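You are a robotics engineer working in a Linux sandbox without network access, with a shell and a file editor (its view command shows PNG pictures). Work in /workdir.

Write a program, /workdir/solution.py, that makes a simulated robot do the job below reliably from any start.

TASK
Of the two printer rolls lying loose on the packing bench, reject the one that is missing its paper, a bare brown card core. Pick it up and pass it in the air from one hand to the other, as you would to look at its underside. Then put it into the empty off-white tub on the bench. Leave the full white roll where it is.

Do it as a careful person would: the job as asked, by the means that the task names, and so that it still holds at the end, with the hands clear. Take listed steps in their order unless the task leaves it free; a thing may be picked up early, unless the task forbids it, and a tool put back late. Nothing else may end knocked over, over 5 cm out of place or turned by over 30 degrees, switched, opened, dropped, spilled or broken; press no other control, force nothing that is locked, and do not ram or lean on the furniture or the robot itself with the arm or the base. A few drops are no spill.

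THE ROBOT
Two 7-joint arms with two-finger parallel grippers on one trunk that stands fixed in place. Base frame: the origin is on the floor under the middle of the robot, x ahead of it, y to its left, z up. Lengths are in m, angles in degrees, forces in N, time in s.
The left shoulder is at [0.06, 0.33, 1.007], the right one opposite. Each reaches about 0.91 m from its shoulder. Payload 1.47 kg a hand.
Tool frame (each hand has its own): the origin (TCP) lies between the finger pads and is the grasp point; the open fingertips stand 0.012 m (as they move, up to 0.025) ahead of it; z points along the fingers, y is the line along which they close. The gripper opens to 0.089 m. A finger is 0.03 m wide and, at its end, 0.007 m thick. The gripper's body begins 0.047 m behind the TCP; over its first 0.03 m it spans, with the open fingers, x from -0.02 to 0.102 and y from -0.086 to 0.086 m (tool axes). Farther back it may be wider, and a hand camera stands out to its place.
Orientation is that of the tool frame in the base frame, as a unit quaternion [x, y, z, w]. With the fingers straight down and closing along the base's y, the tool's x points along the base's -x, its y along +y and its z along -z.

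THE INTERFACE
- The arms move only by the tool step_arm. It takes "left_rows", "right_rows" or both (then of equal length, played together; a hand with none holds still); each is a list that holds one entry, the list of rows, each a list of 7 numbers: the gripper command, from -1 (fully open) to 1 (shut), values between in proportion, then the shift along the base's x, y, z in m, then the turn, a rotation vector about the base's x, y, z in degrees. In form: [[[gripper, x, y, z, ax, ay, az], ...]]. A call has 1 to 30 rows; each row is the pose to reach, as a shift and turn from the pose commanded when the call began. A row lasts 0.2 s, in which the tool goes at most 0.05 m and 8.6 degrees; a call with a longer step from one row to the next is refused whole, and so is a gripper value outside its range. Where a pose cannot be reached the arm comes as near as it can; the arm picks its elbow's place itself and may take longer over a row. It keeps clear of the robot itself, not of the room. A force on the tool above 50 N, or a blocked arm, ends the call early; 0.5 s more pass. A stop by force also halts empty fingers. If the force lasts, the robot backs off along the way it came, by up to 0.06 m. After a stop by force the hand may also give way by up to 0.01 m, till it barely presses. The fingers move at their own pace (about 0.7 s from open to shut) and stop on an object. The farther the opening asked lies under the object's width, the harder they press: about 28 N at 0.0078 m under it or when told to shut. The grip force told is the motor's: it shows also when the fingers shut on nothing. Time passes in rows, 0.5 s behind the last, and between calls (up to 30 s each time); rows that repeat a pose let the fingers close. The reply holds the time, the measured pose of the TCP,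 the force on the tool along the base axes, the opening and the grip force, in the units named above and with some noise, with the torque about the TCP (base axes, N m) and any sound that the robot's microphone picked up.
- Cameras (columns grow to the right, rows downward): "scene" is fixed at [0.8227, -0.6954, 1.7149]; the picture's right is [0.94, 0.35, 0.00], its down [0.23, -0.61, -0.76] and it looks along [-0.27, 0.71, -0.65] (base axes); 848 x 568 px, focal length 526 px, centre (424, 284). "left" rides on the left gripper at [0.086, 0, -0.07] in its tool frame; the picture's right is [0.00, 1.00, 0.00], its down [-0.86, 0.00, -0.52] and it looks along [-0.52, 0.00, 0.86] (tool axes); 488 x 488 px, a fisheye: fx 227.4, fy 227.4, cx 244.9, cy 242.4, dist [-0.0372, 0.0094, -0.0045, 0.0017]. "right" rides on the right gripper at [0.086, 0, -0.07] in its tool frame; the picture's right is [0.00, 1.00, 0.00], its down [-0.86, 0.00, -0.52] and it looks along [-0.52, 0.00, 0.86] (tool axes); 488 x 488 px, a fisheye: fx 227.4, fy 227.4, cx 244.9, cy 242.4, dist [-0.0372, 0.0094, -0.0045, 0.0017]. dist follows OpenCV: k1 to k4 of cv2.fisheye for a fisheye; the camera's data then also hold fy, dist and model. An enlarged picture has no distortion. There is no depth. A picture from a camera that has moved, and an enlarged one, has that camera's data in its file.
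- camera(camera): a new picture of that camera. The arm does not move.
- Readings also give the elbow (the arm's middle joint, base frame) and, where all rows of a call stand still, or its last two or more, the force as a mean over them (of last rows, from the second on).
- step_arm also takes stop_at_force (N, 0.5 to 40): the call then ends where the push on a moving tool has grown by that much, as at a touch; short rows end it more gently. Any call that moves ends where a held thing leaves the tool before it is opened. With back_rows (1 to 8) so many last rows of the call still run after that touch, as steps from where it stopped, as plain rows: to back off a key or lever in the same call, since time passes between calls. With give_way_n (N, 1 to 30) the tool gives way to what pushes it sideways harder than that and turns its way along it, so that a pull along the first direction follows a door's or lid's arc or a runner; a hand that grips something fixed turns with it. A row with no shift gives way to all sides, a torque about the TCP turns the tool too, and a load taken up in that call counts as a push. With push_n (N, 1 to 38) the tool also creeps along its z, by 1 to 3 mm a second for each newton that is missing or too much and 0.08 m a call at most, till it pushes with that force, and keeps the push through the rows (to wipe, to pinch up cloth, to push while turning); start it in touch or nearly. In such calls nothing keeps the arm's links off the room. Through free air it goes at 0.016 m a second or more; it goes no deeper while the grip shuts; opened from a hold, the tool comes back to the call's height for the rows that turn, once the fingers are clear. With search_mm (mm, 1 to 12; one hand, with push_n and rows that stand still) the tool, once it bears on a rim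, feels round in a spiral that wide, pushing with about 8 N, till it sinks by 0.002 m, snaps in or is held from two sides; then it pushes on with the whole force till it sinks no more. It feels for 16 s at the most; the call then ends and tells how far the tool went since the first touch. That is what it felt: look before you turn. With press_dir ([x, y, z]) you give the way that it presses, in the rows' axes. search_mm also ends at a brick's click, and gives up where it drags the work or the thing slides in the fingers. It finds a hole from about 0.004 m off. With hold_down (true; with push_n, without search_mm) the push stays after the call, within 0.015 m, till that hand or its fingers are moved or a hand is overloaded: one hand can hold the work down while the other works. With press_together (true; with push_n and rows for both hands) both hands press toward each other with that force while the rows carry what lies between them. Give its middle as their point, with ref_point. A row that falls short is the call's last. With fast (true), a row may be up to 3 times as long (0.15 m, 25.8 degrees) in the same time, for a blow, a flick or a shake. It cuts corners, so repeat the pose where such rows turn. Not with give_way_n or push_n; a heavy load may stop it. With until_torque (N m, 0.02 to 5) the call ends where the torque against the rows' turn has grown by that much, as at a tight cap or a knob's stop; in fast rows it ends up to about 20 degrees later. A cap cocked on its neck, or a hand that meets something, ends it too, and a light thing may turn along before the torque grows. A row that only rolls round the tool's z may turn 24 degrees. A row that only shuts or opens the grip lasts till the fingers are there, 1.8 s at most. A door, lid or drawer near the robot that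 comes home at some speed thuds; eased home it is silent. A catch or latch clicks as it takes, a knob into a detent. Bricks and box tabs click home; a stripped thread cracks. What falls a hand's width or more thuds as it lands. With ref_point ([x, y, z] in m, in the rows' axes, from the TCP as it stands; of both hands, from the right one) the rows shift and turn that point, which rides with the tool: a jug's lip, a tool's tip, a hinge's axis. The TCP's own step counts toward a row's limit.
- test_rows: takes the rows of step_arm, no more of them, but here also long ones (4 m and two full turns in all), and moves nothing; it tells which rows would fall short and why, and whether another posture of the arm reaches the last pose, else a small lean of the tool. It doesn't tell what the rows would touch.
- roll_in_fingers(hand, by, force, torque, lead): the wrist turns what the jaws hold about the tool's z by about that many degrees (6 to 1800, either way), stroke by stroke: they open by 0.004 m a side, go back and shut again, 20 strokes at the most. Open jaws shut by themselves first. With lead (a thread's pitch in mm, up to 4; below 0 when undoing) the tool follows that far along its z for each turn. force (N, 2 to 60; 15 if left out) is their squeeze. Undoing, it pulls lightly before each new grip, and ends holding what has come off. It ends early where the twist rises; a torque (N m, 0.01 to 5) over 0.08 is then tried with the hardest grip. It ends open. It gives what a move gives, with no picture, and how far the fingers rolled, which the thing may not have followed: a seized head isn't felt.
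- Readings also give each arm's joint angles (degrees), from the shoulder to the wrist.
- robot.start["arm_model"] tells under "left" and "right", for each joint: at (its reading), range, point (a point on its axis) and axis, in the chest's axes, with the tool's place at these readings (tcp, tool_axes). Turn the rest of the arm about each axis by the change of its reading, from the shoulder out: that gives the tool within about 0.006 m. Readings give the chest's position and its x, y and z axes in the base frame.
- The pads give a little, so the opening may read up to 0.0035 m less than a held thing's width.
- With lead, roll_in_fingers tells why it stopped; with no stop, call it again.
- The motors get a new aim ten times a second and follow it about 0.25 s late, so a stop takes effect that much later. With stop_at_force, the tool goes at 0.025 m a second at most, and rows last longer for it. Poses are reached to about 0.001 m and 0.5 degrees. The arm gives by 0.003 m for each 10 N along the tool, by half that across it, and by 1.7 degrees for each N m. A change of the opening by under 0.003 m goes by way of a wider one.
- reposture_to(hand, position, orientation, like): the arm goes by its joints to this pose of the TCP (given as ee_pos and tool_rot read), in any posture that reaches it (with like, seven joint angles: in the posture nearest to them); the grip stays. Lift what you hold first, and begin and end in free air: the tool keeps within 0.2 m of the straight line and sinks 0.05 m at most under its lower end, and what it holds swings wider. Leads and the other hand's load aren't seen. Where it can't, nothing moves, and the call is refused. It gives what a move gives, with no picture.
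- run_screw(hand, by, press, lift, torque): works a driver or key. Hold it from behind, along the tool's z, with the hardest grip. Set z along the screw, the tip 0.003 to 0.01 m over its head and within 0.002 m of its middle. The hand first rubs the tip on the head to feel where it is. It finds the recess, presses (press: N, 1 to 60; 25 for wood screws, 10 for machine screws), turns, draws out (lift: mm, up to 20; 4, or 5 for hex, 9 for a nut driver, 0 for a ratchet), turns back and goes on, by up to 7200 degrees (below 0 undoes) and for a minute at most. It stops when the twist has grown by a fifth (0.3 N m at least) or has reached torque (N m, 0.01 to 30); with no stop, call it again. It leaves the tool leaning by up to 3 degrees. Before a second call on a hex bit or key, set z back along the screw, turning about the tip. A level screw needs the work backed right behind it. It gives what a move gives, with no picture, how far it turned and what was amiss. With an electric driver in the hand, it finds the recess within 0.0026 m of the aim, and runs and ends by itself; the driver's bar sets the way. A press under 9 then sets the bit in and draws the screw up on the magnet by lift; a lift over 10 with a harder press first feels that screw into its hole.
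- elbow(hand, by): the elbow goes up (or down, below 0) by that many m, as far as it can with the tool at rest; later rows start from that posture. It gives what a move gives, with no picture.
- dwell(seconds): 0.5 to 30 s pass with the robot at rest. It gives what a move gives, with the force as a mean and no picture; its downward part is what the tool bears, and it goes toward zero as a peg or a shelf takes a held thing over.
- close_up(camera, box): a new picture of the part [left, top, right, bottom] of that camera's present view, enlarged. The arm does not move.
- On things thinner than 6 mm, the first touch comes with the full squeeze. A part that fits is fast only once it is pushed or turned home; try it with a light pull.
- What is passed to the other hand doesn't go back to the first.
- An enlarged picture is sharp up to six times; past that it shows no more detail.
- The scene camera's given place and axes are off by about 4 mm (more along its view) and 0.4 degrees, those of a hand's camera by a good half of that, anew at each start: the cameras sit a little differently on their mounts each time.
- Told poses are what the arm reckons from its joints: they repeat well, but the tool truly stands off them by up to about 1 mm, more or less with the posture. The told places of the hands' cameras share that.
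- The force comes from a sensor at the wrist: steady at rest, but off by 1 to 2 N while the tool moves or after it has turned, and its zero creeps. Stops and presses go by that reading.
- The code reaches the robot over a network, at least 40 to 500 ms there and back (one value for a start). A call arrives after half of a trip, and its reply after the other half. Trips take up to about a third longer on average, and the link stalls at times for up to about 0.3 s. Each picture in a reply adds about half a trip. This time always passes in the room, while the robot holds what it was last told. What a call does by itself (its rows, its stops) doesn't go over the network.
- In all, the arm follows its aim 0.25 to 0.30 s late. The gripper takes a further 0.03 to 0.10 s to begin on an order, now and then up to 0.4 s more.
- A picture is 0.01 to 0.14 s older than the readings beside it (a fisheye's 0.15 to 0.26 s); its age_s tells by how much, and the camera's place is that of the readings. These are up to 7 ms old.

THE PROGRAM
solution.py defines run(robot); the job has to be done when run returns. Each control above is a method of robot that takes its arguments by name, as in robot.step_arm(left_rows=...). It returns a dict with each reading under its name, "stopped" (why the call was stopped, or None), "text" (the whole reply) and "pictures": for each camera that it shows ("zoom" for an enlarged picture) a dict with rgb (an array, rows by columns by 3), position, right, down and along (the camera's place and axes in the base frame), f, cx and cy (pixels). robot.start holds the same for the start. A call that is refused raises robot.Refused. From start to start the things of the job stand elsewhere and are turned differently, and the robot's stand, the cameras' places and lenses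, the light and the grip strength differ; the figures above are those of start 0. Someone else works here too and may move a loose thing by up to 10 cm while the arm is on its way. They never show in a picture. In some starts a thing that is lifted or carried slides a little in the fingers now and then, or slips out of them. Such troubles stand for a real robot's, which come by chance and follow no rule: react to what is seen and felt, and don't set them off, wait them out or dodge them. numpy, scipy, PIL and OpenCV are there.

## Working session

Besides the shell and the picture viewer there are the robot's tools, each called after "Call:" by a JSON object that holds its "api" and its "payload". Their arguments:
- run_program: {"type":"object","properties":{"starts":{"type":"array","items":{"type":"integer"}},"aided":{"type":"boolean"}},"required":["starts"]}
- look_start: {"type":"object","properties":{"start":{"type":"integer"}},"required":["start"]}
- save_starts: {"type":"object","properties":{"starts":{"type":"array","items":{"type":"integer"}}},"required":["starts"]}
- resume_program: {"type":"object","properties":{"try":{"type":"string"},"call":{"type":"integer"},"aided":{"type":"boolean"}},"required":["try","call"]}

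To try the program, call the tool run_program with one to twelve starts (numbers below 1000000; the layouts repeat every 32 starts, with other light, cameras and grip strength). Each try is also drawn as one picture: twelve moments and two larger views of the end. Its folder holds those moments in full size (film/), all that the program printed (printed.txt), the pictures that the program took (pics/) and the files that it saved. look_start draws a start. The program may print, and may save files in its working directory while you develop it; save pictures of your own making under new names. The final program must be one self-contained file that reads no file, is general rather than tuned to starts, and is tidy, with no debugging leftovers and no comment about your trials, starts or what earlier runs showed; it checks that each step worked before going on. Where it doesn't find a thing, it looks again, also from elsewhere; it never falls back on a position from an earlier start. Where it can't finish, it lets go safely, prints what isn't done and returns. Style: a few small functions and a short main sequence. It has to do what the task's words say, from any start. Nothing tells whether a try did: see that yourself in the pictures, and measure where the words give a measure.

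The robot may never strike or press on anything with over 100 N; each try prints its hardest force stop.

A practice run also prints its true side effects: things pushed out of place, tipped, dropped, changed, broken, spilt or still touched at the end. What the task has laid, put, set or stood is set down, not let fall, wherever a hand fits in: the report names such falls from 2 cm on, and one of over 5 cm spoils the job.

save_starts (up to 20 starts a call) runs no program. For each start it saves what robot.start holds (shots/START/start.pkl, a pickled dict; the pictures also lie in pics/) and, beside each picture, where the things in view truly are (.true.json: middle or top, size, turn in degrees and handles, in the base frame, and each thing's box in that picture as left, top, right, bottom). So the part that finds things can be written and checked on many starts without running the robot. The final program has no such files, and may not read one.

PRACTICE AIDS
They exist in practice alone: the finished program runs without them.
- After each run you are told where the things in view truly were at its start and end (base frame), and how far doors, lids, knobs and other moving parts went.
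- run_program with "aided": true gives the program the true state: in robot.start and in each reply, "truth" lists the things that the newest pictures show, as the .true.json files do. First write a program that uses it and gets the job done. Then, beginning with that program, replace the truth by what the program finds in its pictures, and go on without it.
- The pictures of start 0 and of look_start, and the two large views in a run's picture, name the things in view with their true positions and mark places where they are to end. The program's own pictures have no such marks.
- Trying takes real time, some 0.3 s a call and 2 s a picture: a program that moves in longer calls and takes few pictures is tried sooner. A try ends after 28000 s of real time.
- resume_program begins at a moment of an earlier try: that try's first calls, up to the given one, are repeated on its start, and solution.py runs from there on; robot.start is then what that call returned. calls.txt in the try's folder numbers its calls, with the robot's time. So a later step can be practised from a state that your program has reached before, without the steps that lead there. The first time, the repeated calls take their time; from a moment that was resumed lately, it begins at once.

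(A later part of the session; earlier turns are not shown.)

Call:
{"api": "run_program", "payload": {"starts": [512027,24,25,3,18,1], "aided": true}}

```text
start 512027: the program ran to its end; ended at 182 s after 61 calls; force stops 0; side effects: none; picture: runs/027_start512027/film.png
truly, at the start (base frame, m): spent card core middle [0.723, 0.099, 0.895], turned -37.0 degrees; white tub middle [0.681, -0.41, 0.98], turned -57.0 degrees
truly, at the end (base frame, m): spent card core middle [0.694, -0.423, 0.936], turned -57.0 degrees; white tub middle [0.681, -0.41, 0.98], turned -57.0 degrees; paper roll middle [0.734, 0.25, 0.92], turned -90.0 degrees
truly, parts that move: print button slides from 0 (shut) to 5 (open) mm: -0 at the start, -0 to -0 on the way, -0 at the end; printer lid turns from 0 (shut) to 100 (open) degrees: -0 at the start, -0 to -0 on the way, -0 at the end; kitchen scale tare button slides from 0 (shut) to 2 (open) mm: -0 at the start, -0 to -0 on the way, -0 at the end; start button slides from 0 (shut) to 5 (open) mm: -0 at the start, -0 to -0 on the way, -0 at the end; main switch turns from 0 (shut) to 90 (open) degrees: 90 at the start, 90 to 90 on the way, 90 at the end; stop button slides from 0 (shut) to 5 (open) mm: -0 at the start, -0 to -0 on the way, -0 at the end; reset button slides from 0 (shut) to 5 (open) mm: -0 at the start, -0 to -0 on the way, -0 at the end; emergency stop button slides from 0 (shut) to 13 (open) mm: 0 at the start, 0 to 0 on the way, 0 at the end
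Setback: the core is no longer where it was seen.
Setback: the core is no longer where it was seen.
Done: the core was passed from hand to hand and is in the tub.
t 182 cpu 38

start 24: the program ran to its end; ended at 157 s after 60 calls; force stops 0; side effects: none; picture: runs/027_start24/film.png
truly, at the start (base frame, m): spent card core middle [0.724, 0.214, 0.895], turned -90.0 degrees; white tub middle [0.775, 0.011, 0.98], turned 45.0 degrees
truly, at the end (base frame, m): spent card core middle [0.759, -0.035, 0.936], turned -115.0 degrees; white tub middle [0.775, 0.011, 0.98], turned 45.0 degrees; paper roll middle [0.72, 0.414, 0.92], turned -90.0 degrees
truly, parts that move: print button slides from 0 (shut) to 5 (open) mm: -0 at the start, -0 to -0 on the way, -0 at the end; printer lid turns from 0 (shut) to 100 (open) degrees: -0 at the start, -0 to -0 on the way, -0 at the end; kitchen scale tare button slides from 0 (shut) to 2 (open) mm: -0 at the start, -0 to -0 on the way, -0 at the end
Setback: the core is no longer where it was seen.
Setback: the core is no longer where it was seen.
Done: the core was passed from hand to hand and is in the tub.
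t 157 cpu 45

start 25: the program ran to its end; ended at 158 s after 61 calls; force stops 0; side effects: none; picture: runs/027_start25/film.png
truly, at the start (base frame, m): spent card core middle [0.776, 0.128, 0.895], turned 120.0 degrees; white tub middle [0.812, -0.308, 0.98], turned -99.0 degrees
truly, at the end (base frame, m): spent card core middle [0.839, -0.303, 0.936], turned -149.0 degrees; white tub middle [0.812, -0.308, 0.98], turned -99.0 degrees; paper roll middle [0.755, 0.25, 0.92], turned -90.0 degrees
truly, parts that move: print button slides from 0 (shut) to 5 (open) mm: -0 at the start, -0 to -0 on the way, -0 at the end; printer lid turns from 0 (shut) to 100 (open) degrees: -0 at the start, -0 to -0 on the way, -0 at the end; kitchen scale tare button slides from 0 (shut) to 2 (open) mm: -0 at the start, -0 to -0 on the way, -0 at the end; start button slides from 0 (shut) to 5 (open) mm: -0 at the start, -0 to -0 on the way, -0 at the end; stop button slides from 0 (shut) to 5 (open) mm: -0 at the start, -0 to -0 on the way, -0 at the end; main switch turns from 0 (shut) to 90 (open) degrees: 90 at the start, 90 to 90 on the way, 90 at the end; reset button slides from 0 (shut) to 5 (open) mm: -0 at the start, -0 to -0 on the way, -0 at the end; emergency stop button slides from 0 (shut) to 13 (open) mm: 0 at the start, 0 to 0 on the way, 0 at the end
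Setback: the core is no longer where it was seen.
Setback: the core is no longer where it was seen.
Done: the core was passed from hand to hand and is in the tub.
t 158 cpu 35

start 3: the program ran to its end; ended at 192 s after 66 calls; force stops 0; side effects: none; picture: runs/027_start3/film.png
truly, at the start (base frame, m): spent card core middle [0.579, 0.195, 0.895], turned -56.0 degrees; white tub middle [0.582, -0.175, 0.98], turned 78.0 degrees
truly, at the end (base frame, m): spent card core middle [0.603, -0.152, 0.936], turned 40.0 degrees; white tub middle [0.582, -0.175, 0.98], turned 78.0 degrees; paper roll middle [0.654, 0.35, 0.92], turned -90.0 degrees
truly, parts that move: print button slides from 0 (shut) to 5 (open) mm: -0 at the start, -0 to -0 on the way, -0 at the end; kitchen scale tare button slides from 0 (shut) to 2 (open) mm: -0 at the start, -0 to -0 on the way, -0 at the end; printer lid turns from 0 (shut) to 100 (open) degrees: -0 at the start, -0 to -0 on the way, -0 at the end; start button slides from 0 (shut) to 5 (open) mm: -0 at the start, -0 to -0 on the way, -0 at the end; stop button slides from 0 (shut) to 5 (open) mm: -0 at the start, -0 to -0 on the way, -0 at the end; main switch turns from 0 (shut) to 90 (open) degrees: 90 at the start, 90 to 90 on the way, 90 at the end
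Setback: the core is no longer where it was seen.
Setback: the core is no longer where it was seen.
Done: the core was passed from hand to hand and is in the tub.
t 191 cpu 45

start 18: the program ran to its end; ended at 173 s after 60 calls; force stops 0; side effects: none; picture: runs/027_start18/film.png
truly, at the start (base frame, m): spent card core middle [0.785, 0.211, 0.895], turned 101.0 degrees; white tub middle [0.872, -0.122, 0.98], turned 148.0 degrees
truly, at the end (base frame, m): spent card core middle [0.832, -0.141, 0.899], turned 155.0 degrees; white tub middle [0.872, -0.122, 0.98], turned 148.0 degrees; paper roll middle [0.758, 0.4, 0.92], turned -90.0 degrees
truly, parts that move: print button slides from 0 (shut) to 5 (open) mm: -0 at the start, -0 to -0 on the way, -0 at the end; kitchen scale tare button slides from 0 (shut) to 2 (open) mm: -0 at the start, -0 to -0 on the way, -0 at the end; printer lid turns from 0 (shut) to 100 (open) degrees: -0 at the start, -0 to -0 on the way, -0 at the end; start button slides from 0 (shut) to 5 (open) mm: -0 at the start, -0 to -0 on the way, -0 at the end; main switch turns from 0 (shut) to 90 (open) degrees: 90 at the start, 90 to 90 on the way, 90 at the end; stop button slides from 0 (shut) to 5 (open) mm: -0 at the start, -0 to -0 on the way, -0 at the end
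Setback: the core is no longer where it was seen.
Setback: the core is no longer where it was seen.
Done: the core was passed from hand to hand and is in the tub.
t 173 cpu 39

start 1: the program ran to its end; ended at 166 s after 60 calls; force stops 0; side effects: none; picture: runs/027_start1/film.png
truly, at the start (base frame, m): spent card core middle [0.681, 0.368, 0.895], turned -4.0 degrees; white tub middle [0.707, -0.176, 0.98], turned 163.0 degrees
truly, at the end (base frame, m): spent card core middle [0.729, -0.177, 0.936], turned -53.0 degrees; white tub middle [0.707, -0.176, 0.98], turned 163.0 degrees; paper roll middle [0.58, 0.45, 0.92], turned -90.0 degrees
truly, parts that move: print button slides from 0 (shut) to 5 (open) mm: -0 at the start, -0 to -0 on the way, -0 at the end; printer lid turns from 0 (shut) to 100 (open) degrees: -0 at the start, -0 to -0 on the way, -0 at the end; kitchen scale tare button slides from 0 (shut) to 2 (open) mm: -0 at the start, -0 to -0 on the way, -0 at the end; start button slides from 0 (shut) to 5 (open) mm: -0 at the start, -0 to -0 on the way, -0 at the end; main switch turns from 0 (shut) to 90 (open) degrees: 90 at the start, 90 to 90 on the way, 90 at the end; stop button slides from 0 (shut) to 5 (open) mm: -0 at the start, -0 to -0 on the way, -0 at the end; reset button slides from 0 (shut) to 5 (open) mm: -0 at the start, -0 to -0 on the way, -0 at the end; emergency stop button slides from 0 (shut) to 13 (open) mm: 0 at the start, 0 to 0 on the way, 0 at the end
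Setback: the core is no longer where it was seen.
Setback: the core is no longer where it was seen.
Done: the core was passed from hand to hand and is in the tub.
t 166 cpu 38
```

```bash
cd /workdir && cp src/main.py solution.py; for d in $(ls -d runs/* | tail -6); do echo == $d; grep -v "held\|tub1" $d/log.txt | head -14 | cut -c1-70; done
```

```text
== runs/027_start1
 18.4 tub2: tub err[-4, -1, 0] s=[0.54 0.8 ]
 18.4 roll: roll err[0, -1, 3] s=0.651
 18.4 core: core err[-1, 3, 0, 0]
 30.8 core: core err[0, 1, 0, 0]
 39.8 tub2: tub err[-4, -4, 0] s=[0.55 0.65]
 39.8 roll: roll err[0, -1, 4] s=0.49
 39.8 core: core err[0, 2, 0, 0]
 55.1 core: core err[0, 1, 0, 0]
 64.8 tub2: tub err[-2, 0, 0] s=[0.55 0.86]
 64.8 roll: roll err[0, 2, 1] s=0.759
 64.8 core: core err[-3, 4, 0, 1]
 80.3 core: core err[0, 1, 0, 0]
125.4 lower: gap=0.001
135.4 tub2: tub err[0, -1, 0] s=[0.49 0.81]
== runs/027_start18
 19.6 tub2: tub err[-3, -3, -1] s=[0.52 0.74]
 19.6 roll: roll err[-1, -4, 2] s=0.845
 19.6 core: core err[-1, 1, 0, 1]
 33.1 core: core err[-1, 0, 0, 1]
 41.9 tub2: tub err[-1, -5, 0] s=[0.52 0.63]
 41.9 roll: roll err[-1, -8, 7] s=0.584
 41.9 core: core err[-2, 1, 0, 0]
 57.3 core: core err[-1, 0, 0, 1]
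 67.7 tub2: tub err[-4, -1, 0] s=[0.52 0.84]
 67.7 roll: roll err[0, 0, 2] s=0.759
 67.7 core: core err[0, 1, 0, 0]
 84.4 core: core err[0, 0, 0, 1]
132.5 lower: gap=0.067
142.6 tub2: tub err[-1, -1, 0] s=[0.51 0.76]
== runs/027_start24
 18.1 tub2: tub err[-1, 0, 0] s=[0.68 0.88]
 18.1 roll: roll err[0, -1, 2] s=0.777
 18.1 core: core err[-1, 3, 0, 0]
 31.3 core: core err[0, 2, 0, 0]
 41.8 tub2: tub err[-2, 1, 0] s=[0.68 0.79]
 41.8 roll: roll=None s=0.437
 41.8 core: core err[1, 2, 0, 0]
 57.8 core: core err[0, 0, 0, 0]
 67.7 tub2: tub err[-1, 2, 0] s=[0.68 0.96]
 67.7 roll: roll err[0, 1, 1] s=0.731
 67.7 core: core err[-1, 2, 0, 0]
 82.5 core: core err[0, 1, 0, 0]
124.0 lower: gap=0.042
132.6 tub2: tub err[1, 0, 0] s=[0.65 0.84]
== runs/027_start25
 18.2 tub2: tub err[-1, 0, 1] s=[0.54 0.84]
 18.2 roll: roll err[1, -1, 1] s=0.866
 18.2 core: core err[-2, 1, 0, -1]
 29.9 core: core err[0, 0, 0, 0]
 37.8 tub2: tub err[-2, -1, 0] s=[0.54 0.82]
 37.8 roll: roll err[1, -5, 2] s=0.756
 37.8 core: core err[1, -1, 0, -1]
 50.4 core: core err[0, 0, 0, -1]
 59.7 tub2: tub err[1, -1, 0] s=[0.54 0.69]
 59.7 roll: roll err[0, 0, 1] s=0.809
 59.7 core: core err[0, 0, 0, 0]
 74.0 core: core err[0, 0, 0, 0]
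117.4 lower: gap=0.001
127.4 tub2: tub err[-1, -3, 0] s=[0.53 0.69]
== runs/027_start3
 19.2 tub2: tub err[1, 0, 0] s=[0.59 0.91]
 19.2 roll: roll err[3, 0, 0] s=0.718
 19.2 core: core err[1, 2, 0, 0]
 32.2 core: core err[0, 0, 0, 0]
 41.2 tub2: tub err[0, -2, 0] s=[0.59 0.82]
 41.2 roll: roll err[3, -5, 5] s=0.619
 41.2 core: core err[1, 0, 0, 0]
 56.8 core: core err[0, 0, 0, 0]
 67.0 tub2: tub err[2, 2, 1] s=[0.59 0.98]
 67.0 roll: roll err[1, 0, 1] s=0.598
 67.0 core: core err[0, 3, 0, -1]
 84.2 core: core err[0, 0, 0, 0]
148.3 lower: gap=0.001
158.8 tub2: tub err[2, -1, 0] s=[0.58 0.92]
== runs/027_start512027
 19.2 tub2: tub err[-2, 3, 0] s=[0.63 0.92]
 19.2 roll: roll err[2, 0, 1] s=0.599
 19.2 core: core err[-2, 2, 0, 1]
 33.4 core: core err[0, 2, 0, 0]
 42.7 tub2: tub err[-2, 1, 0] s=[0.63 1.  ]
 42.7 roll: roll err[1, -3, 4] s=0.661
 42.7 core: core err[-1, 2, 0, 0]
 58.2 core: core err[1, 1, 0, 1]
 69.3 tub2: tub err[-2, 1, 0] s=[0.64 0.57]
 69.3 roll: roll err[5, 3, 2] s=0.487
 69.3 core: core err[0, 1, 0, -1]
 87.0 core: core err[0, 1, 0, 0]
138.4 lower: gap=0.001
149.4 tub2: tub err[0, 0, 0] s=[0.61 0.94]
```

```bash
cd /workdir && cmp src/main.py solution.py && awk 'length>110' solution.py; md5sum solution.py; python3 -m pyflakes solution.py 2>&1 | head
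```

```text
04387747445157c8a4e8eb5b53b29df4  solution.py
python3.13: No module named pyflakes
```

Call:
{"api": "run_program", "payload": {"starts": [640027,640004,640005,640006,640007,640008,640009,640010,640011,640013,640016,640022]}}

```text
start 640027: the program ran to its end; ended at 144 s after 46 calls; force stops 0; side effects: none; picture: runs/028_start640027/film.png
truly, at the start (base frame, m): spent card core middle [0.723, 0.1, 0.895], turned -37.0 degrees; white tub middle [0.681, -0.41, 0.98], turned -57.0 degrees
truly, at the end (base frame, m): spent card core middle [0.699, -0.428, 0.936], turned -21.0 degrees; white tub middle [0.681, -0.41, 0.98], turned -57.0 degrees; paper roll middle [0.734, 0.25, 0.92], turned -90.0 degrees
truly, parts that move: print button slides from 0 (shut) to 5 (open) mm: -0 at the start, -0 to -0 on the way, -0 at the end; kitchen scale tare button slides from 0 (shut) to 2 (open) mm: -0 at the start, -0 to -0 on the way, -0 at the end; printer lid turns from 0 (shut) to 100 (open) degrees: -0 at the start, -0 to -0 on the way, -0 at the end; start button slides from 0 (shut) to 5 (open) mm: -0 at the start, -0 to -0 on the way, -0 at the end; stop button slides from 0 (shut) to 5 (open) mm: -0 at the start, -0 to -0 on the way, -0 at the end; main switch turns from 0 (shut) to 90 (open) degrees: 90 at the start, 90 to 90 on the way, 90 at the end; reset button slides from 0 (shut) to 5 (open) mm: -0 at the start, -0 to -0 on the way, -0 at the end; emergency stop button slides from 0 (shut) to 13 (open) mm: 0 at the start, 0 to 0 on the way, 0 at the end
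Done: the core was passed from hand to hand and is in the tub.

start 640004: the program ran to its end; ended at 118 s after 40 calls; force stops 0; side effects: none; picture: runs/028_start640004/film.png
truly, at the start (base frame, m): spent card core middle [0.732, 0.232, 0.895], turned 0.0 degrees; white tub middle [0.74, -0.183, 0.98], turned -84.0 degrees
truly, at the end (base frame, m): spent card core middle [0.751, -0.133, 0.936], turned 24.0 degrees; white tub middle [0.74, -0.183, 0.98], turned -84.0 degrees; paper roll middle [0.622, 0.4, 0.92], turned -90.0 degrees
truly, parts that move: print button slides from 0 (shut) to 5 (open) mm: -0 at the start, -0 to -0 on the way, -0 at the end; kitchen scale tare button slides from 0 (shut) to 2 (open) mm: -0 at the start, -0 to -0 on the way, -0 at the end; printer lid turns from 0 (shut) to 100 (open) degrees: -0 at the start, -0 to -0 on the way, -0 at the end; start button slides from 0 (shut) to 5 (open) mm: -0 at the start, -0 to -0 on the way, -0 at the end; stop button slides from 0 (shut) to 5 (open) mm: -0 at the start, -0 to -0 on the way, -0 at the end; main switch turns from 0 (shut) to 90 (open) degrees: 90 at the start, 90 to 90 on the way, 90 at the end; reset button slides from 0 (shut) to 5 (open) mm: -0 at the start, -0 to -0 on the way, -0 at the end; emergency stop button slides from 0 (shut) to 13 (open) mm: 0 at the start, 0 to 0 on the way, 0 at the end
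Done: the core was passed from hand to hand and is in the tub.

start 640005: the program ran to its end; ended at 116 s after 44 calls; force stops 0; side effects: none; picture: runs/028_start640005/film.png
truly, at the start (base frame, m): spent card core middle [0.834, 0.248, 0.895], turned 151.0 degrees; white tub middle [0.814, -0.004, 0.98], turned -104.0 degrees
truly, at the end (base frame, m): spent card core middle [0.797, 0.017, 0.936], turned 153.0 degrees; white tub middle [0.814, -0.004, 0.98], turned -104.0 degrees; paper roll middle [0.82, 0.384, 0.92], turned -90.0 degrees
truly, parts that move: print button slides from 0 (shut) to 5 (open) mm: -0 at the start, -0 to -0 on the way, -0 at the end; printer lid turns from 0 (shut) to 100 (open) degrees: -0 at the start, -0 to -0 on the way, -0 at the end; kitchen scale tare button slides from 0 (shut) to 2 (open) mm: -0 at the start, -0 to -0 on the way, -0 at the end
Done: the core was passed from hand to hand and is in the tub.

start 640006: the program ran to its end; ended at 123 s after 44 calls; force stops 0; side effects: none; picture: runs/028_start640006/film.png
truly, at the start (base frame, m): spent card core middle [0.714, 0.194, 0.895], turned -16.0 degrees; white tub middle [0.683, -0.334, 0.98], turned -165.0 degrees
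truly, at the end (base frame, m): spent card core middle [0.697, -0.339, 0.936], turned -10.0 degrees; white tub middle [0.683, -0.334, 0.98], turned -165.0 degrees; paper roll middle [0.689, 0.3, 0.92], turned -90.0 degrees
truly, parts that move: print button slides from 0 (shut) to 5 (open) mm: -0 at the start, -0 to -0 on the way, -0 at the end; printer lid turns from 0 (shut) to 100 (open) degrees: -0 at the start, -0 to -0 on the way, -0 at the end; kitchen scale tare button slides from 0 (shut) to 2 (open) mm: -0 at the start, -0 to -0 on the way, -0 at the end; start button slides from 0 (shut) to 5 (open) mm: -0 at the start, -0 to -0 on the way, -0 at the end; main switch turns from 0 (shut) to 90 (open) degrees: 90 at the start, 90 to 90 on the way, 90 at the end; stop button slides from 0 (shut) to 5 (open) mm: -0 at the start, -0 to -0 on the way, -0 at the end
Done: the core was passed from hand to hand and is in the tub.

start 640007: the program ran to its end; ended at 124 s after 44 calls; force stops 0; side effects: none; picture: runs/028_start640007/film.png
truly, at the start (base frame, m): spent card core middle [0.675, 0.347, 0.895], turned -152.0 degrees; white tub middle [0.808, 0.006, 0.98], turned -150.0 degrees
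truly, at the end (base frame, m): spent card core middle [0.779, -0.023, 0.936], turned -110.0 degrees; white tub middle [0.808, 0.006, 0.98], turned -150.0 degrees; paper roll middle [0.72, 0.496, 0.92], turned -90.0 degrees
truly, parts that move: print button slides from 0 (shut) to 5 (open) mm: -0 at the start, -0 to -0 on the way, -0 at the end; printer lid turns from 0 (shut) to 100 (open) degrees: -0 at the start, -0 to -0 on the way, -0 at the end; start button slides from 0 (shut) to 5 (open) mm: -0 at the start, -0 to -0 on the way, -0 at the end; stop button slides from 0 (shut) to 5 (open) mm: -0 at the start, -0 to -0 on the way, -0 at the end; main switch turns from 0 (shut) to 90 (open) degrees: 90 at the start, 90 to 90 on the way, 90 at the end
Done: the core was passed from hand to hand and is in the tub.

start 640008: the program ran to its end; ended at 137 s after 50 calls; force stops 0; side effects: none; picture: runs/028_start640008/film.png
truly, at the start (base frame, m): spent card core middle [0.625, 0.185, 0.895], turned 34.0 degrees; white tub middle [0.667, -0.081, 0.98], turned 118.0 degrees
truly, at the end (base frame, m): spent card core middle [0.662, -0.045, 0.936], turned -173.0 degrees; white tub middle [0.667, -0.081, 0.98], turned 118.0 degrees; paper roll middle [0.64, 0.35, 0.92], turned -90.0 degrees
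truly, parts that move: print button slides from 0 (shut) to 5 (open) mm: -0 at the start, -0 to -0 on the way, -0 at the end; printer lid turns from 0 (shut) to 100 (open) degrees: -0 at the start, -0 to -0 on the way, -0 at the end
Done: the core was passed from hand to hand and is in the tub.

start 640009: the program ran to its end; ended at 121 s after 41 calls; force stops 0; side effects: none; picture: runs/028_start640009/film.png
truly, at the start (base frame, m): spent card core middle [0.665, 0.16, 0.895], turned 138.0 degrees; white tub middle [0.79, -0.217, 0.98], turned -102.0 degrees
truly, at the end (base frame, m): spent card core middle [0.799, -0.202, 0.936], turned -71.0 degrees; white tub middle [0.79, -0.217, 0.98], turned -102.0 degrees; paper roll middle [0.773, 0.3, 0.92], turned -90.0 degrees
truly, parts that move: print button slides from 0 (shut) to 5 (open) mm: -0 at the start, -0 to -0 on the way, -0 at the end; kitchen scale tare button slides from 0 (shut) to 2 (open) mm: -0 at the start, -0 to -0 on the way, -0 at the end; printer lid turns from 0 (shut) to 100 (open) degrees: -0 at the start, -0 to -0 on the way, -0 at the end; main switch turns from 0 (shut) to 90 (open) degrees: 90 at the start, 90 to 90 on the way, 90 at the end; start button slides from 0 (shut) to 5 (open) mm: -0 at the start, -0 to -0 on the way, -0 at the end; stop button slides from 0 (shut) to 5 (open) mm: -0 at the start, -0 to -0 on the way, -0 at the end; reset button slides from 0 (shut) to 5 (open) mm: -0 at the start, -0 to -0 on the way, -0 at the end
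Done: the core was passed from hand to hand and is in the tub.

start 640010: the program ran to its end; ended at 116 s after 44 calls; force stops 0; side effects: none; picture: runs/028_start640010/film.png
truly, at the start (base frame, m): spent card core middle [0.765, 0.198, 0.895], turned -14.0 degrees; white tub middle [0.824, -0.336, 0.98], turned -26.0 degrees
truly, at the end (base frame, m): spent card core middle [0.847, -0.339, 0.936], turned -63.0 degrees; white tub middle [0.824, -0.336, 0.98], turned -26.0 degrees; paper roll middle [0.826, 0.3, 0.92], turned -90.0 degrees
truly, parts that move: print button slides from 0 (shut) to 5 (open) mm: -0 at the start, -0 to -0 on the way, -0 at the end; kitchen scale tare button slides from 0 (shut) to 2 (open) mm: -0 at the start, -0 to -0 on the way, -0 at the end; start button slides from 0 (shut) to 5 (open) mm: -0 at the start, -0 to -0 on the way, -0 at the end; main switch turns from 0 (shut) to 90 (open) degrees: 90 at the start, 90 to 90 on the way, 90 at the end; emergency stop button slides from 0 (shut) to 13 (open) mm: 0 at the start, 0 to 0 on the way, 0 at the end; stop button slides from 0 (shut) to 5 (open) mm: -0 at the start, -0 to -0 on the way, -0 at the end; reset button slides from 0 (shut) to 5 (open) mm: -0 at the start, -0 to -0 on the way, -0 at the end
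Done: the core was passed from hand to hand and is in the tub.

start 640011: the program ran to its end; ended at 123 s after 46 calls; force stops 0; side effects: none; picture: runs/028_start640011/film.png
truly, at the start (base frame, m): spent card core middle [0.609, 0.32, 0.895], turned 104.0 degrees; white tub middle [0.685, 0.028, 0.98], turned 99.0 degrees
truly, at the end (base frame, m): spent card core middle [0.697, 0.053, 0.936], turned -94.0 degrees; white tub middle [0.685, 0.028, 0.98], turned 99.0 degrees; paper roll middle [0.729, 0.45, 0.92], turned -90.0 degrees
truly, parts that move: print button slides from 0 (shut) to 5 (open) mm: -0 at the start, -0 to -0 on the way, -0 at the end; kitchen scale tare button slides from 0 (shut) to 2 (open) mm: -0 at the start, -0 to -0 on the way, -0 at the end; printer lid turns from 0 (shut) to 100 (open) degrees: -0 at the start, -0 to -0 on the way, -0 at the end
Done: the core was passed from hand to hand and is in the tub.

start 640013: the program ran to its end; ended at 113 s after 40 calls; force stops 0; side effects: none; picture: runs/028_start640013/film.png
truly, at the start (base frame, m): spent card core middle [0.795, 0.142, 0.895], turned -26.0 degrees; white tub middle [0.735, -0.203, 0.98], turned -57.0 degrees
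truly, at the end (base frame, m): spent card core middle [0.768, -0.214, 0.936], turned -97.0 degrees; white tub middle [0.735, -0.203, 0.98], turned -57.0 degrees; paper roll middle [0.808, 0.3, 0.92], turned -90.0 degrees
truly, parts that move: print button slides from 0 (shut) to 5 (open) mm: -0 at the start, -0 to -0 on the way, -0 at the end; printer lid turns from 0 (shut) to 100 (open) degrees: -0 at the start, -0 to -0 on the way, -0 at the end; kitchen scale tare button slides from 0 (shut) to 2 (open) mm: -0 at the start, -0 to -0 on the way, -0 at the end; start button slides from 0 (shut) to 5 (open) mm: -0 at the start, -0 to -0 on the way, -0 at the end; main switch turns from 0 (shut) to 90 (open) degrees: 90 at the start, 90 to 90 on the way, 90 at the end
Done: the core was passed from hand to hand and is in the tub.

start 640016: the program ran to its end; ended at 128 s after 40 calls; force stops 0; side effects: none; picture: runs/028_start640016/film.png
truly, at the start (base frame, m): spent card core middle [0.738, 0.222, 0.895], turned -35.0 degrees; white tub middle [0.726, -0.018, 0.98], turned 129.0 degrees
truly, at the end (base frame, m): spent card core middle [0.776, -0.046, 0.936], turned -12.0 degrees; white tub middle [0.726, -0.018, 0.98], turned 129.0 degrees; paper roll middle [0.67, 0.408, 0.92], turned -90.0 degrees
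truly, parts that move: print button slides from 0 (shut) to 5 (open) mm: -0 at the start, -0 to -0 on the way, -0 at the end; printer lid turns from 0 (shut) to 100 (open) degrees: -0 at the start, -0 to -0 on the way, -0 at the end; kitchen scale tare button slides from 0 (shut) to 2 (open) mm: -0 at the start, -0 to -0 on the way, -0 at the end
Done: the core was passed from hand to hand and is in the tub.

start 640022: the program ran to its end; ended at 118 s after 41 calls; force stops 0; side effects: none; picture: runs/028_start640022/film.png
truly, at the start (base frame, m): spent card core middle [0.729, 0.161, 0.895], turned -38.0 degrees; white tub middle [0.794, -0.198, 0.98], turned -169.0 degrees
truly, at the end (base frame, m): spent card core middle [0.823, -0.194, 0.936], turned -37.0 degrees; white tub middle [0.794, -0.198, 0.98], turned -169.0 degrees; paper roll middle [0.72, 0.402, 0.92], turned -90.0 degrees
truly, parts that move: print button slides from 0 (shut) to 5 (open) mm: -0 at the start, -0 to -0 on the way, -0 at the end; kitchen scale tare button slides from 0 (shut) to 2 (open) mm: -0 at the start, -0 to -0 on the way, -0 at the end; printer lid turns from 0 (shut) to 100 (open) degrees: -0 at the start, -0 to -0 on the way, -0 at the end; start button slides from 0 (shut) to 5 (open) mm: -0 at the start, -0 to -0 on the way, -0 at the end; main switch turns from 0 (shut) to 90 (open) degrees: 90 at the start, 90 to 90 on the way, 90 at the end; stop button slides from 0 (shut) to 5 (open) mm: -0 at the start, -0 to -0 on the way, -0 at the end
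Done: the core was passed from hand to hand and is in the tub.
```

Call:
{"api": "run_program", "payload": {"starts": [704000,704001,704002,704003,704012,704014,704015,704017,704018,704019,704020,704021]}}

```text
start 704000: the program ran to its end; ended at 130 s after 47 calls; force stops 0; side effects: none; picture: runs/029_start704000/film.png
truly, at the start (base frame, m): spent card core middle [0.829, 0.23, 0.895], turned 58.0 degrees; white tub middle [0.749, -0.226, 0.98], turned -152.0 degrees
truly, at the end (base frame, m): spent card core middle [0.77, -0.216, 0.936], turned -105.0 degrees; white tub middle [0.749, -0.226, 0.98], turned -152.0 degrees; paper roll middle [0.821, 0.4, 0.92], turned -90.0 degrees
truly, parts that move: print button slides from 0 (shut) to 5 (open) mm: -0 at the start, -0 to -0 on the way, -0 at the end; printer lid turns from 0 (shut) to 100 (open) degrees: -0 at the start, -0 to -0 on the way, -0 at the end; start button slides from 0 (shut) to 5 (open) mm: -0 at the start, -0 to -0 on the way, -0 at the end; main switch turns from 0 (shut) to 90 (open) degrees: 90 at the start, 90 to 90 on the way, 90 at the end; stop button slides from 0 (shut) to 5 (open) mm: -0 at the start, -0 to -0 on the way, -0 at the end
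Done: the core was passed from hand to hand and is in the tub.

start 704001: the program ran to its end; ended at 119 s after 40 calls; force stops 0; side effects: none; picture: runs/029_start704001/film.png
truly, at the start (base frame, m): spent card core middle [0.681, 0.368, 0.895], turned -4.0 degrees; white tub middle [0.707, -0.176, 0.98], turned 163.0 degrees
truly, at the end (base frame, m): spent card core middle [0.731, -0.182, 0.936], turned -23.0 degrees; white tub middle [0.707, -0.176, 0.98], turned 163.0 degrees; paper roll middle [0.58, 0.45, 0.92], turned -90.0 degrees
truly, parts that move: print button slides from 0 (shut) to 5 (open) mm: -0 at the start, -0 to -0 on the way, -0 at the end; kitchen scale tare button slides from 0 (shut) to 2 (open) mm: -0 at the start, -0 to -0 on the way, -0 at the end; printer lid turns from 0 (shut) to 100 (open) degrees: -0 at the start, -0 to -0 on the way, -0 at the end; start button slides from 0 (shut) to 5 (open) mm: -0 at the start, -0 to -0 on the way, -0 at the end; main switch turns from 0 (shut) to 90 (open) degrees: 90 at the start, 90 to 90 on the way, 90 at the end; stop button slides from 0 (shut) to 5 (open) mm: -0 at the start, -0 to -0 on the way, -0 at the end; reset button slides from 0 (shut) to 5 (open) mm: -0 at the start, -0 to -0 on the way, -0 at the end; emergency stop button slides from 0 (shut) to 13 (open) mm: 0 at the start, 0 to 0 on the way, 0 at the end
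Done: the core was passed from hand to hand and is in the tub.

start 704002: the program ran to its end; ended at 112 s after 40 calls; force stops 0; side effects: none; picture: runs/029_start704002/film.png
truly, at the start (base frame, m): spent card core middle [0.655, 0.206, 0.895], turned 63.0 degrees; white tub middle [0.832, -0.048, 0.98], turned 45.0 degrees
truly, at the end (base frame, m): spent card core middle [0.819, -0.096, 0.936], turned 22.0 degrees; white tub middle [0.832, -0.048, 0.98], turned 45.0 degrees; paper roll middle [0.72, 0.358, 0.92], turned -90.0 degrees
truly, parts that move: kitchen scale tare button slides from 0 (shut) to 2 (open) mm: -0 at the start, -0 to -0 on the way, -0 at the end; print button slides from 0 (shut) to 5 (open) mm: -0 at the start, -0 to -0 on the way, -0 at the end; printer lid turns from 0 (shut) to 100 (open) degrees: -0 at the start, -0 to -0 on the way, -0 at the end; main switch turns from 0 (shut) to 90 (open) degrees: 90 at the start, 90 to 90 on the way, 90 at the end
Done: the core was passed from hand to hand and is in the tub.

start 704003: the program ran to its end; ended at 115 s after 41 calls; force stops 0; side effects: none; picture: runs/029_start704003/film.png
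truly, at the start (base frame, m): spent card core middle [0.579, 0.195, 0.895], turned -56.0 degrees; white tub middle [0.582, -0.175, 0.98], turned 78.0 degrees
truly, at the end (base frame, m): spent card core middle [0.6, -0.149, 0.936], turned 39.0 degrees; white tub middle [0.582, -0.175, 0.98], turned 78.0 degrees; paper roll middle [0.654, 0.35, 0.92], turned -90.0 degrees
truly, parts that move: print button slides from 0 (shut) to 5 (open) mm: -0 at the start, -0 to -0 on the way, -0 at the end; kitchen scale tare button slides from 0 (shut) to 2 (open) mm: -0 at the start, -0 to -0 on the way, -0 at the end; printer lid turns from 0 (shut) to 100 (open) degrees: -0 at the start, -0 to -0 on the way, -0 at the end; start button slides from 0 (shut) to 5 (open) mm: -0 at the start, -0 to -0 on the way, -0 at the end; stop button slides from 0 (shut) to 5 (open) mm: -0 at the start, -0 to -0 on the way, -0 at the end; main switch turns from 0 (shut) to 90 (open) degrees: 90 at the start, 90 to 90 on the way, 90 at the end
Done: the core was passed from hand to hand and is in the tub.

start 704012: the program ran to its end; ended at 119 s after 40 calls; force stops 0; side effects: none; picture: runs/029_start704012/film.png
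truly, at the start (base frame, m): spent card core middle [0.808, 0.151, 0.895], turned 168.0 degrees; white tub middle [0.811, -0.121, 0.98], turned 79.0 degrees
truly, at the end (base frame, m): spent card core middle [0.84, -0.119, 0.936], turned -176.0 degrees; white tub middle [0.811, -0.121, 0.98], turned 79.0 degrees; paper roll middle [0.77, 0.418, 0.92], turned -90.0 degrees
truly, parts that move: print button slides from 0 (shut) to 5 (open) mm: -0 at the start, -0 to -0 on the way, -0 at the end; printer lid turns from 0 (shut) to 100 (open) degrees: -0 at the start, -0 to -0 on the way, -0 at the end; start button slides from 0 (shut) to 5 (open) mm: -0 at the start, -0 to -0 on the way, -0 at the end; main switch turns from 0 (shut) to 90 (open) degrees: 90 at the start, 90 to 90 on the way, 90 at the end; stop button slides from 0 (shut) to 5 (open) mm: -0 at the start, -0 to -0 on the way, -0 at the end
Done: the core was passed from hand to hand and is in the tub.

start 704014: the program ran to its end; ended at 113 s after 41 calls; force stops 0; side effects: none; picture: runs/029_start704014/film.png
truly, at the start (base frame, m): spent card core middle [0.768, 0.265, 0.895], turned 96.0 degrees; white tub middle [0.846, -0.297, 0.98], turned 101.0 degrees
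truly, at the end (base frame, m): spent card core middle [0.812, -0.288, 0.936], turned -101.0 degrees; white tub middle [0.846, -0.297, 0.98], turned 101.0 degrees; paper roll middle [0.863, 0.35, 0.92], turned -90.0 degrees
truly, parts that move: print button slides from 0 (shut) to 5 (open) mm: -0 at the start, -0 to -0 on the way, -0 at the end; kitchen scale tare button slides from 0 (shut) to 2 (open) mm: -0 at the start, -0 to -0 on the way, -0 at the end; main switch turns from 0 (shut) to 90 (open) degrees: 90 at the start, 90 to 90 on the way, 90 at the end; emergency stop button slides from 0 (shut) to 13 (open) mm: 0 at the start, 0 to 0 on the way, 0 at the end; start button slides from 0 (shut) to 5 (open) mm: -0 at the start, -0 to -0 on the way, -0 at the end; stop button slides from 0 (shut) to 5 (open) mm: -0 at the start, -0 to -0 on the way, -0 at the end; reset button slides from 0 (shut) to 5 (open) mm: -0 at the start, -0 to -0 on the way, -0 at the end
Done: the core was passed from hand to hand and is in the tub.

start 704015: the program ran to its end; ended at 134 s after 45 calls; force stops 0; side effects: none; picture: runs/029_start704015/film.png
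truly, at the start (base frame, m): spent card core middle [0.78, 0.206, 0.895], turned 51.0 degrees; white tub middle [0.753, -0.063, 0.98], turned -25.0 degrees
truly, at the end (base frame, m): spent card core middle [0.774, -0.077, 0.936], turned -96.0 degrees; white tub middle [0.753, -0.063, 0.98], turned -25.0 degrees; paper roll middle [0.72, 0.342, 0.92], turned -90.0 degrees
truly, parts that move: print button slides from 0 (shut) to 5 (open) mm: -0 at the start, -0 to -0 on the way, -0 at the end; printer lid turns from 0 (shut) to 100 (open) degrees: -0 at the start, -0 to -0 on the way, -0 at the end
Done: the core was passed from hand to hand and is in the tub.

start 704017: the program ran to its end; ended at 128 s after 44 calls; force stops 0; side effects: none; picture: runs/029_start704017/film.png
truly, at the start (base frame, m): spent card core middle [0.613, 0.138, 0.895], turned 45.0 degrees; white tub middle [0.665, -0.191, 0.98], turned 62.0 degrees
truly, at the end (base frame, m): spent card core middle [0.67, -0.194, 0.936], turned 36.0 degrees; white tub middle [0.665, -0.191, 0.98], turned 62.0 degrees; paper roll middle [0.62, 0.423, 0.92], turned -90.0 degrees
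truly, parts that move: print button slides from 0 (shut) to 5 (open) mm: -0 at the start, -0 to -0 on the way, -0 at the end; printer lid turns from 0 (shut) to 100 (open) degrees: -0 at the start, -0 to -0 on the way, -0 at the end; start button slides from 0 (shut) to 5 (open) mm: -0 at the start, -0 to -0 on the way, -0 at the end; stop button slides from 0 (shut) to 5 (open) mm: -0 at the start, -0 to -0 on the way, -0 at the end; main switch turns from 0 (shut) to 90 (open) degrees: 90 at the start, 90 to 90 on the way, 90 at the end; reset button slides from 0 (shut) to 5 (open) mm: -0 at the start, -0 to -0 on the way, -0 at the end
Done: the core was passed from hand to hand and is in the tub.

start 704018: the program ran to its end; ended at 115 s after 41 calls; force stops 0; side effects: none; picture: runs/029_start704018/film.png
truly, at the start (base frame, m): spent card core middle [0.785, 0.211, 0.895], turned 101.0 degrees; white tub middle [0.872, -0.122, 0.98], turned 148.0 degrees
truly, at the end (base frame, m): spent card core middle [0.87, -0.15, 0.936], turned 168.0 degrees; white tub middle [0.872, -0.122, 0.98], turned 148.0 degrees; paper roll middle [0.758, 0.4, 0.92], turned -90.0 degrees
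truly, parts that move: print button slides from 0 (shut) to 5 (open) mm: -0 at the start, -0 to -0 on the way, -0 at the end; kitchen scale tare button slides from 0 (shut) to 2 (open) mm: -0 at the start, -0 to -0 on the way, -0 at the end; printer lid turns from 0 (shut) to 100 (open) degrees: -0 at the start, -0 to -0 on the way, -0 at the end; start button slides from 0 (shut) to 5 (open) mm: -0 at the start, -0 to -0 on the way, -0 at the end; main switch turns from 0 (shut) to 90 (open) degrees: 90 at the start, 90 to 90 on the way, 90 at the end; stop button slides from 0 (shut) to 5 (open) mm: -0 at the start, -0 to -0 on the way, -0 at the end
Done: the core was passed from hand to hand and is in the tub.

start 704019: the program ran to its end; ended at 119 s after 40 calls; force stops 0; side effects: none; picture: runs/029_start704019/film.png
truly, at the start (base frame, m): spent card core middle [0.683, 0.243, 0.895], turned 156.0 degrees; white tub middle [0.771, -0.099, 0.98], turned 100.0 degrees
truly, at the end (base frame, m): spent card core middle [0.782, -0.077, 0.936], turned -66.0 degrees; white tub middle [0.771, -0.099, 0.98], turned 100.0 degrees; paper roll middle [0.737, 0.4, 0.92], turned -90.0 degrees
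truly, parts that move: print button slides from 0 (shut) to 5 (open) mm: -0 at the start, -0 to -0 on the way, -0 at the end; kitchen scale tare button slides from 0 (shut) to 2 (open) mm: -0 at the start, -0 to -0 on the way, -0 at the end; printer lid turns from 0 (shut) to 100 (open) degrees: -0 at the start, -0 to -0 on the way, -0 at the end; start button slides from 0 (shut) to 5 (open) mm: -0 at the start, -0 to -0 on the way, -0 at the end; stop button slides from 0 (shut) to 5 (open) mm: -0 at the start, -0 to -0 on the way, -0 at the end; main switch turns from 0 (shut) to 90 (open) degrees: 90 at the start, 90 to 90 on the way, 90 at the end
Done: the core was passed from hand to hand and is in the tub.

start 704020: the program ran to its end; ended at 114 s after 40 calls; force stops 0; side effects: none; picture: runs/029_start704020/film.png
truly, at the start (base frame, m): spent card core middle [0.732, 0.189, 0.895], turned -99.0 degrees; white tub middle [0.794, -0.126, 0.98], turned -115.0 degrees
truly, at the end (base frame, m): spent card core middle [0.802, -0.105, 0.936], turned -80.0 degrees; white tub middle [0.794, -0.126, 0.98], turned -115.0 degrees; paper roll middle [0.824, 0.4, 0.92], turned -90.0 degrees
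truly, parts that move: print button slides from 0 (shut) to 5 (open) mm: -0 at the start, -0 to -0 on the way, -0 at the end; main switch turns from 0 (shut) to 90 (open) degrees: 90 at the start, 90 to 90 on the way, 90 at the end; start button slides from 0 (shut) to 5 (open) mm: -0 at the start, -0 to -0 on the way, -0 at the end; stop button slides from 0 (shut) to 5 (open) mm: -0 at the start, -0 to -0 on the way, -0 at the end
Done: the core was passed from hand to hand and is in the tub.

start 704021: the program ran to its end; ended at 127 s after 40 calls; force stops 0; side effects: none; picture: runs/029_start704021/film.png
truly, at the start (base frame, m): spent card core middle [0.703, 0.162, 0.895], turned 29.0 degrees; white tub middle [0.717, -0.242, 0.98], turned 12.0 degrees
truly, at the end (base frame, m): spent card core middle [0.742, -0.238, 0.936], turned -89.0 degrees; white tub middle [0.717, -0.242, 0.98], turned 12.0 degrees; paper roll middle [0.72, 0.289, 0.92], turned -90.0 degrees
truly, parts that move: kitchen scale tare button slides from 0 (shut) to 2 (open) mm: -0 at the start, -0 to -0 on the way, -0 at the end; print button slides from 0 (shut) to 5 (open) mm: -0 at the start, -0 to -0 on the way, -0 at the end; printer lid turns from 0 (shut) to 100 (open) degrees: -0 at the start, -0 to -0 on the way, -0 at the end; start button slides from 0 (shut) to 5 (open) mm: -0 at the start, -0 to -0 on the way, -0 at the end; main switch turns from 0 (shut) to 90 (open) degrees: 90 at the start, 90 to 90 on the way, 90 at the end
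Done: the core was passed from hand to hand and is in the tub.
```

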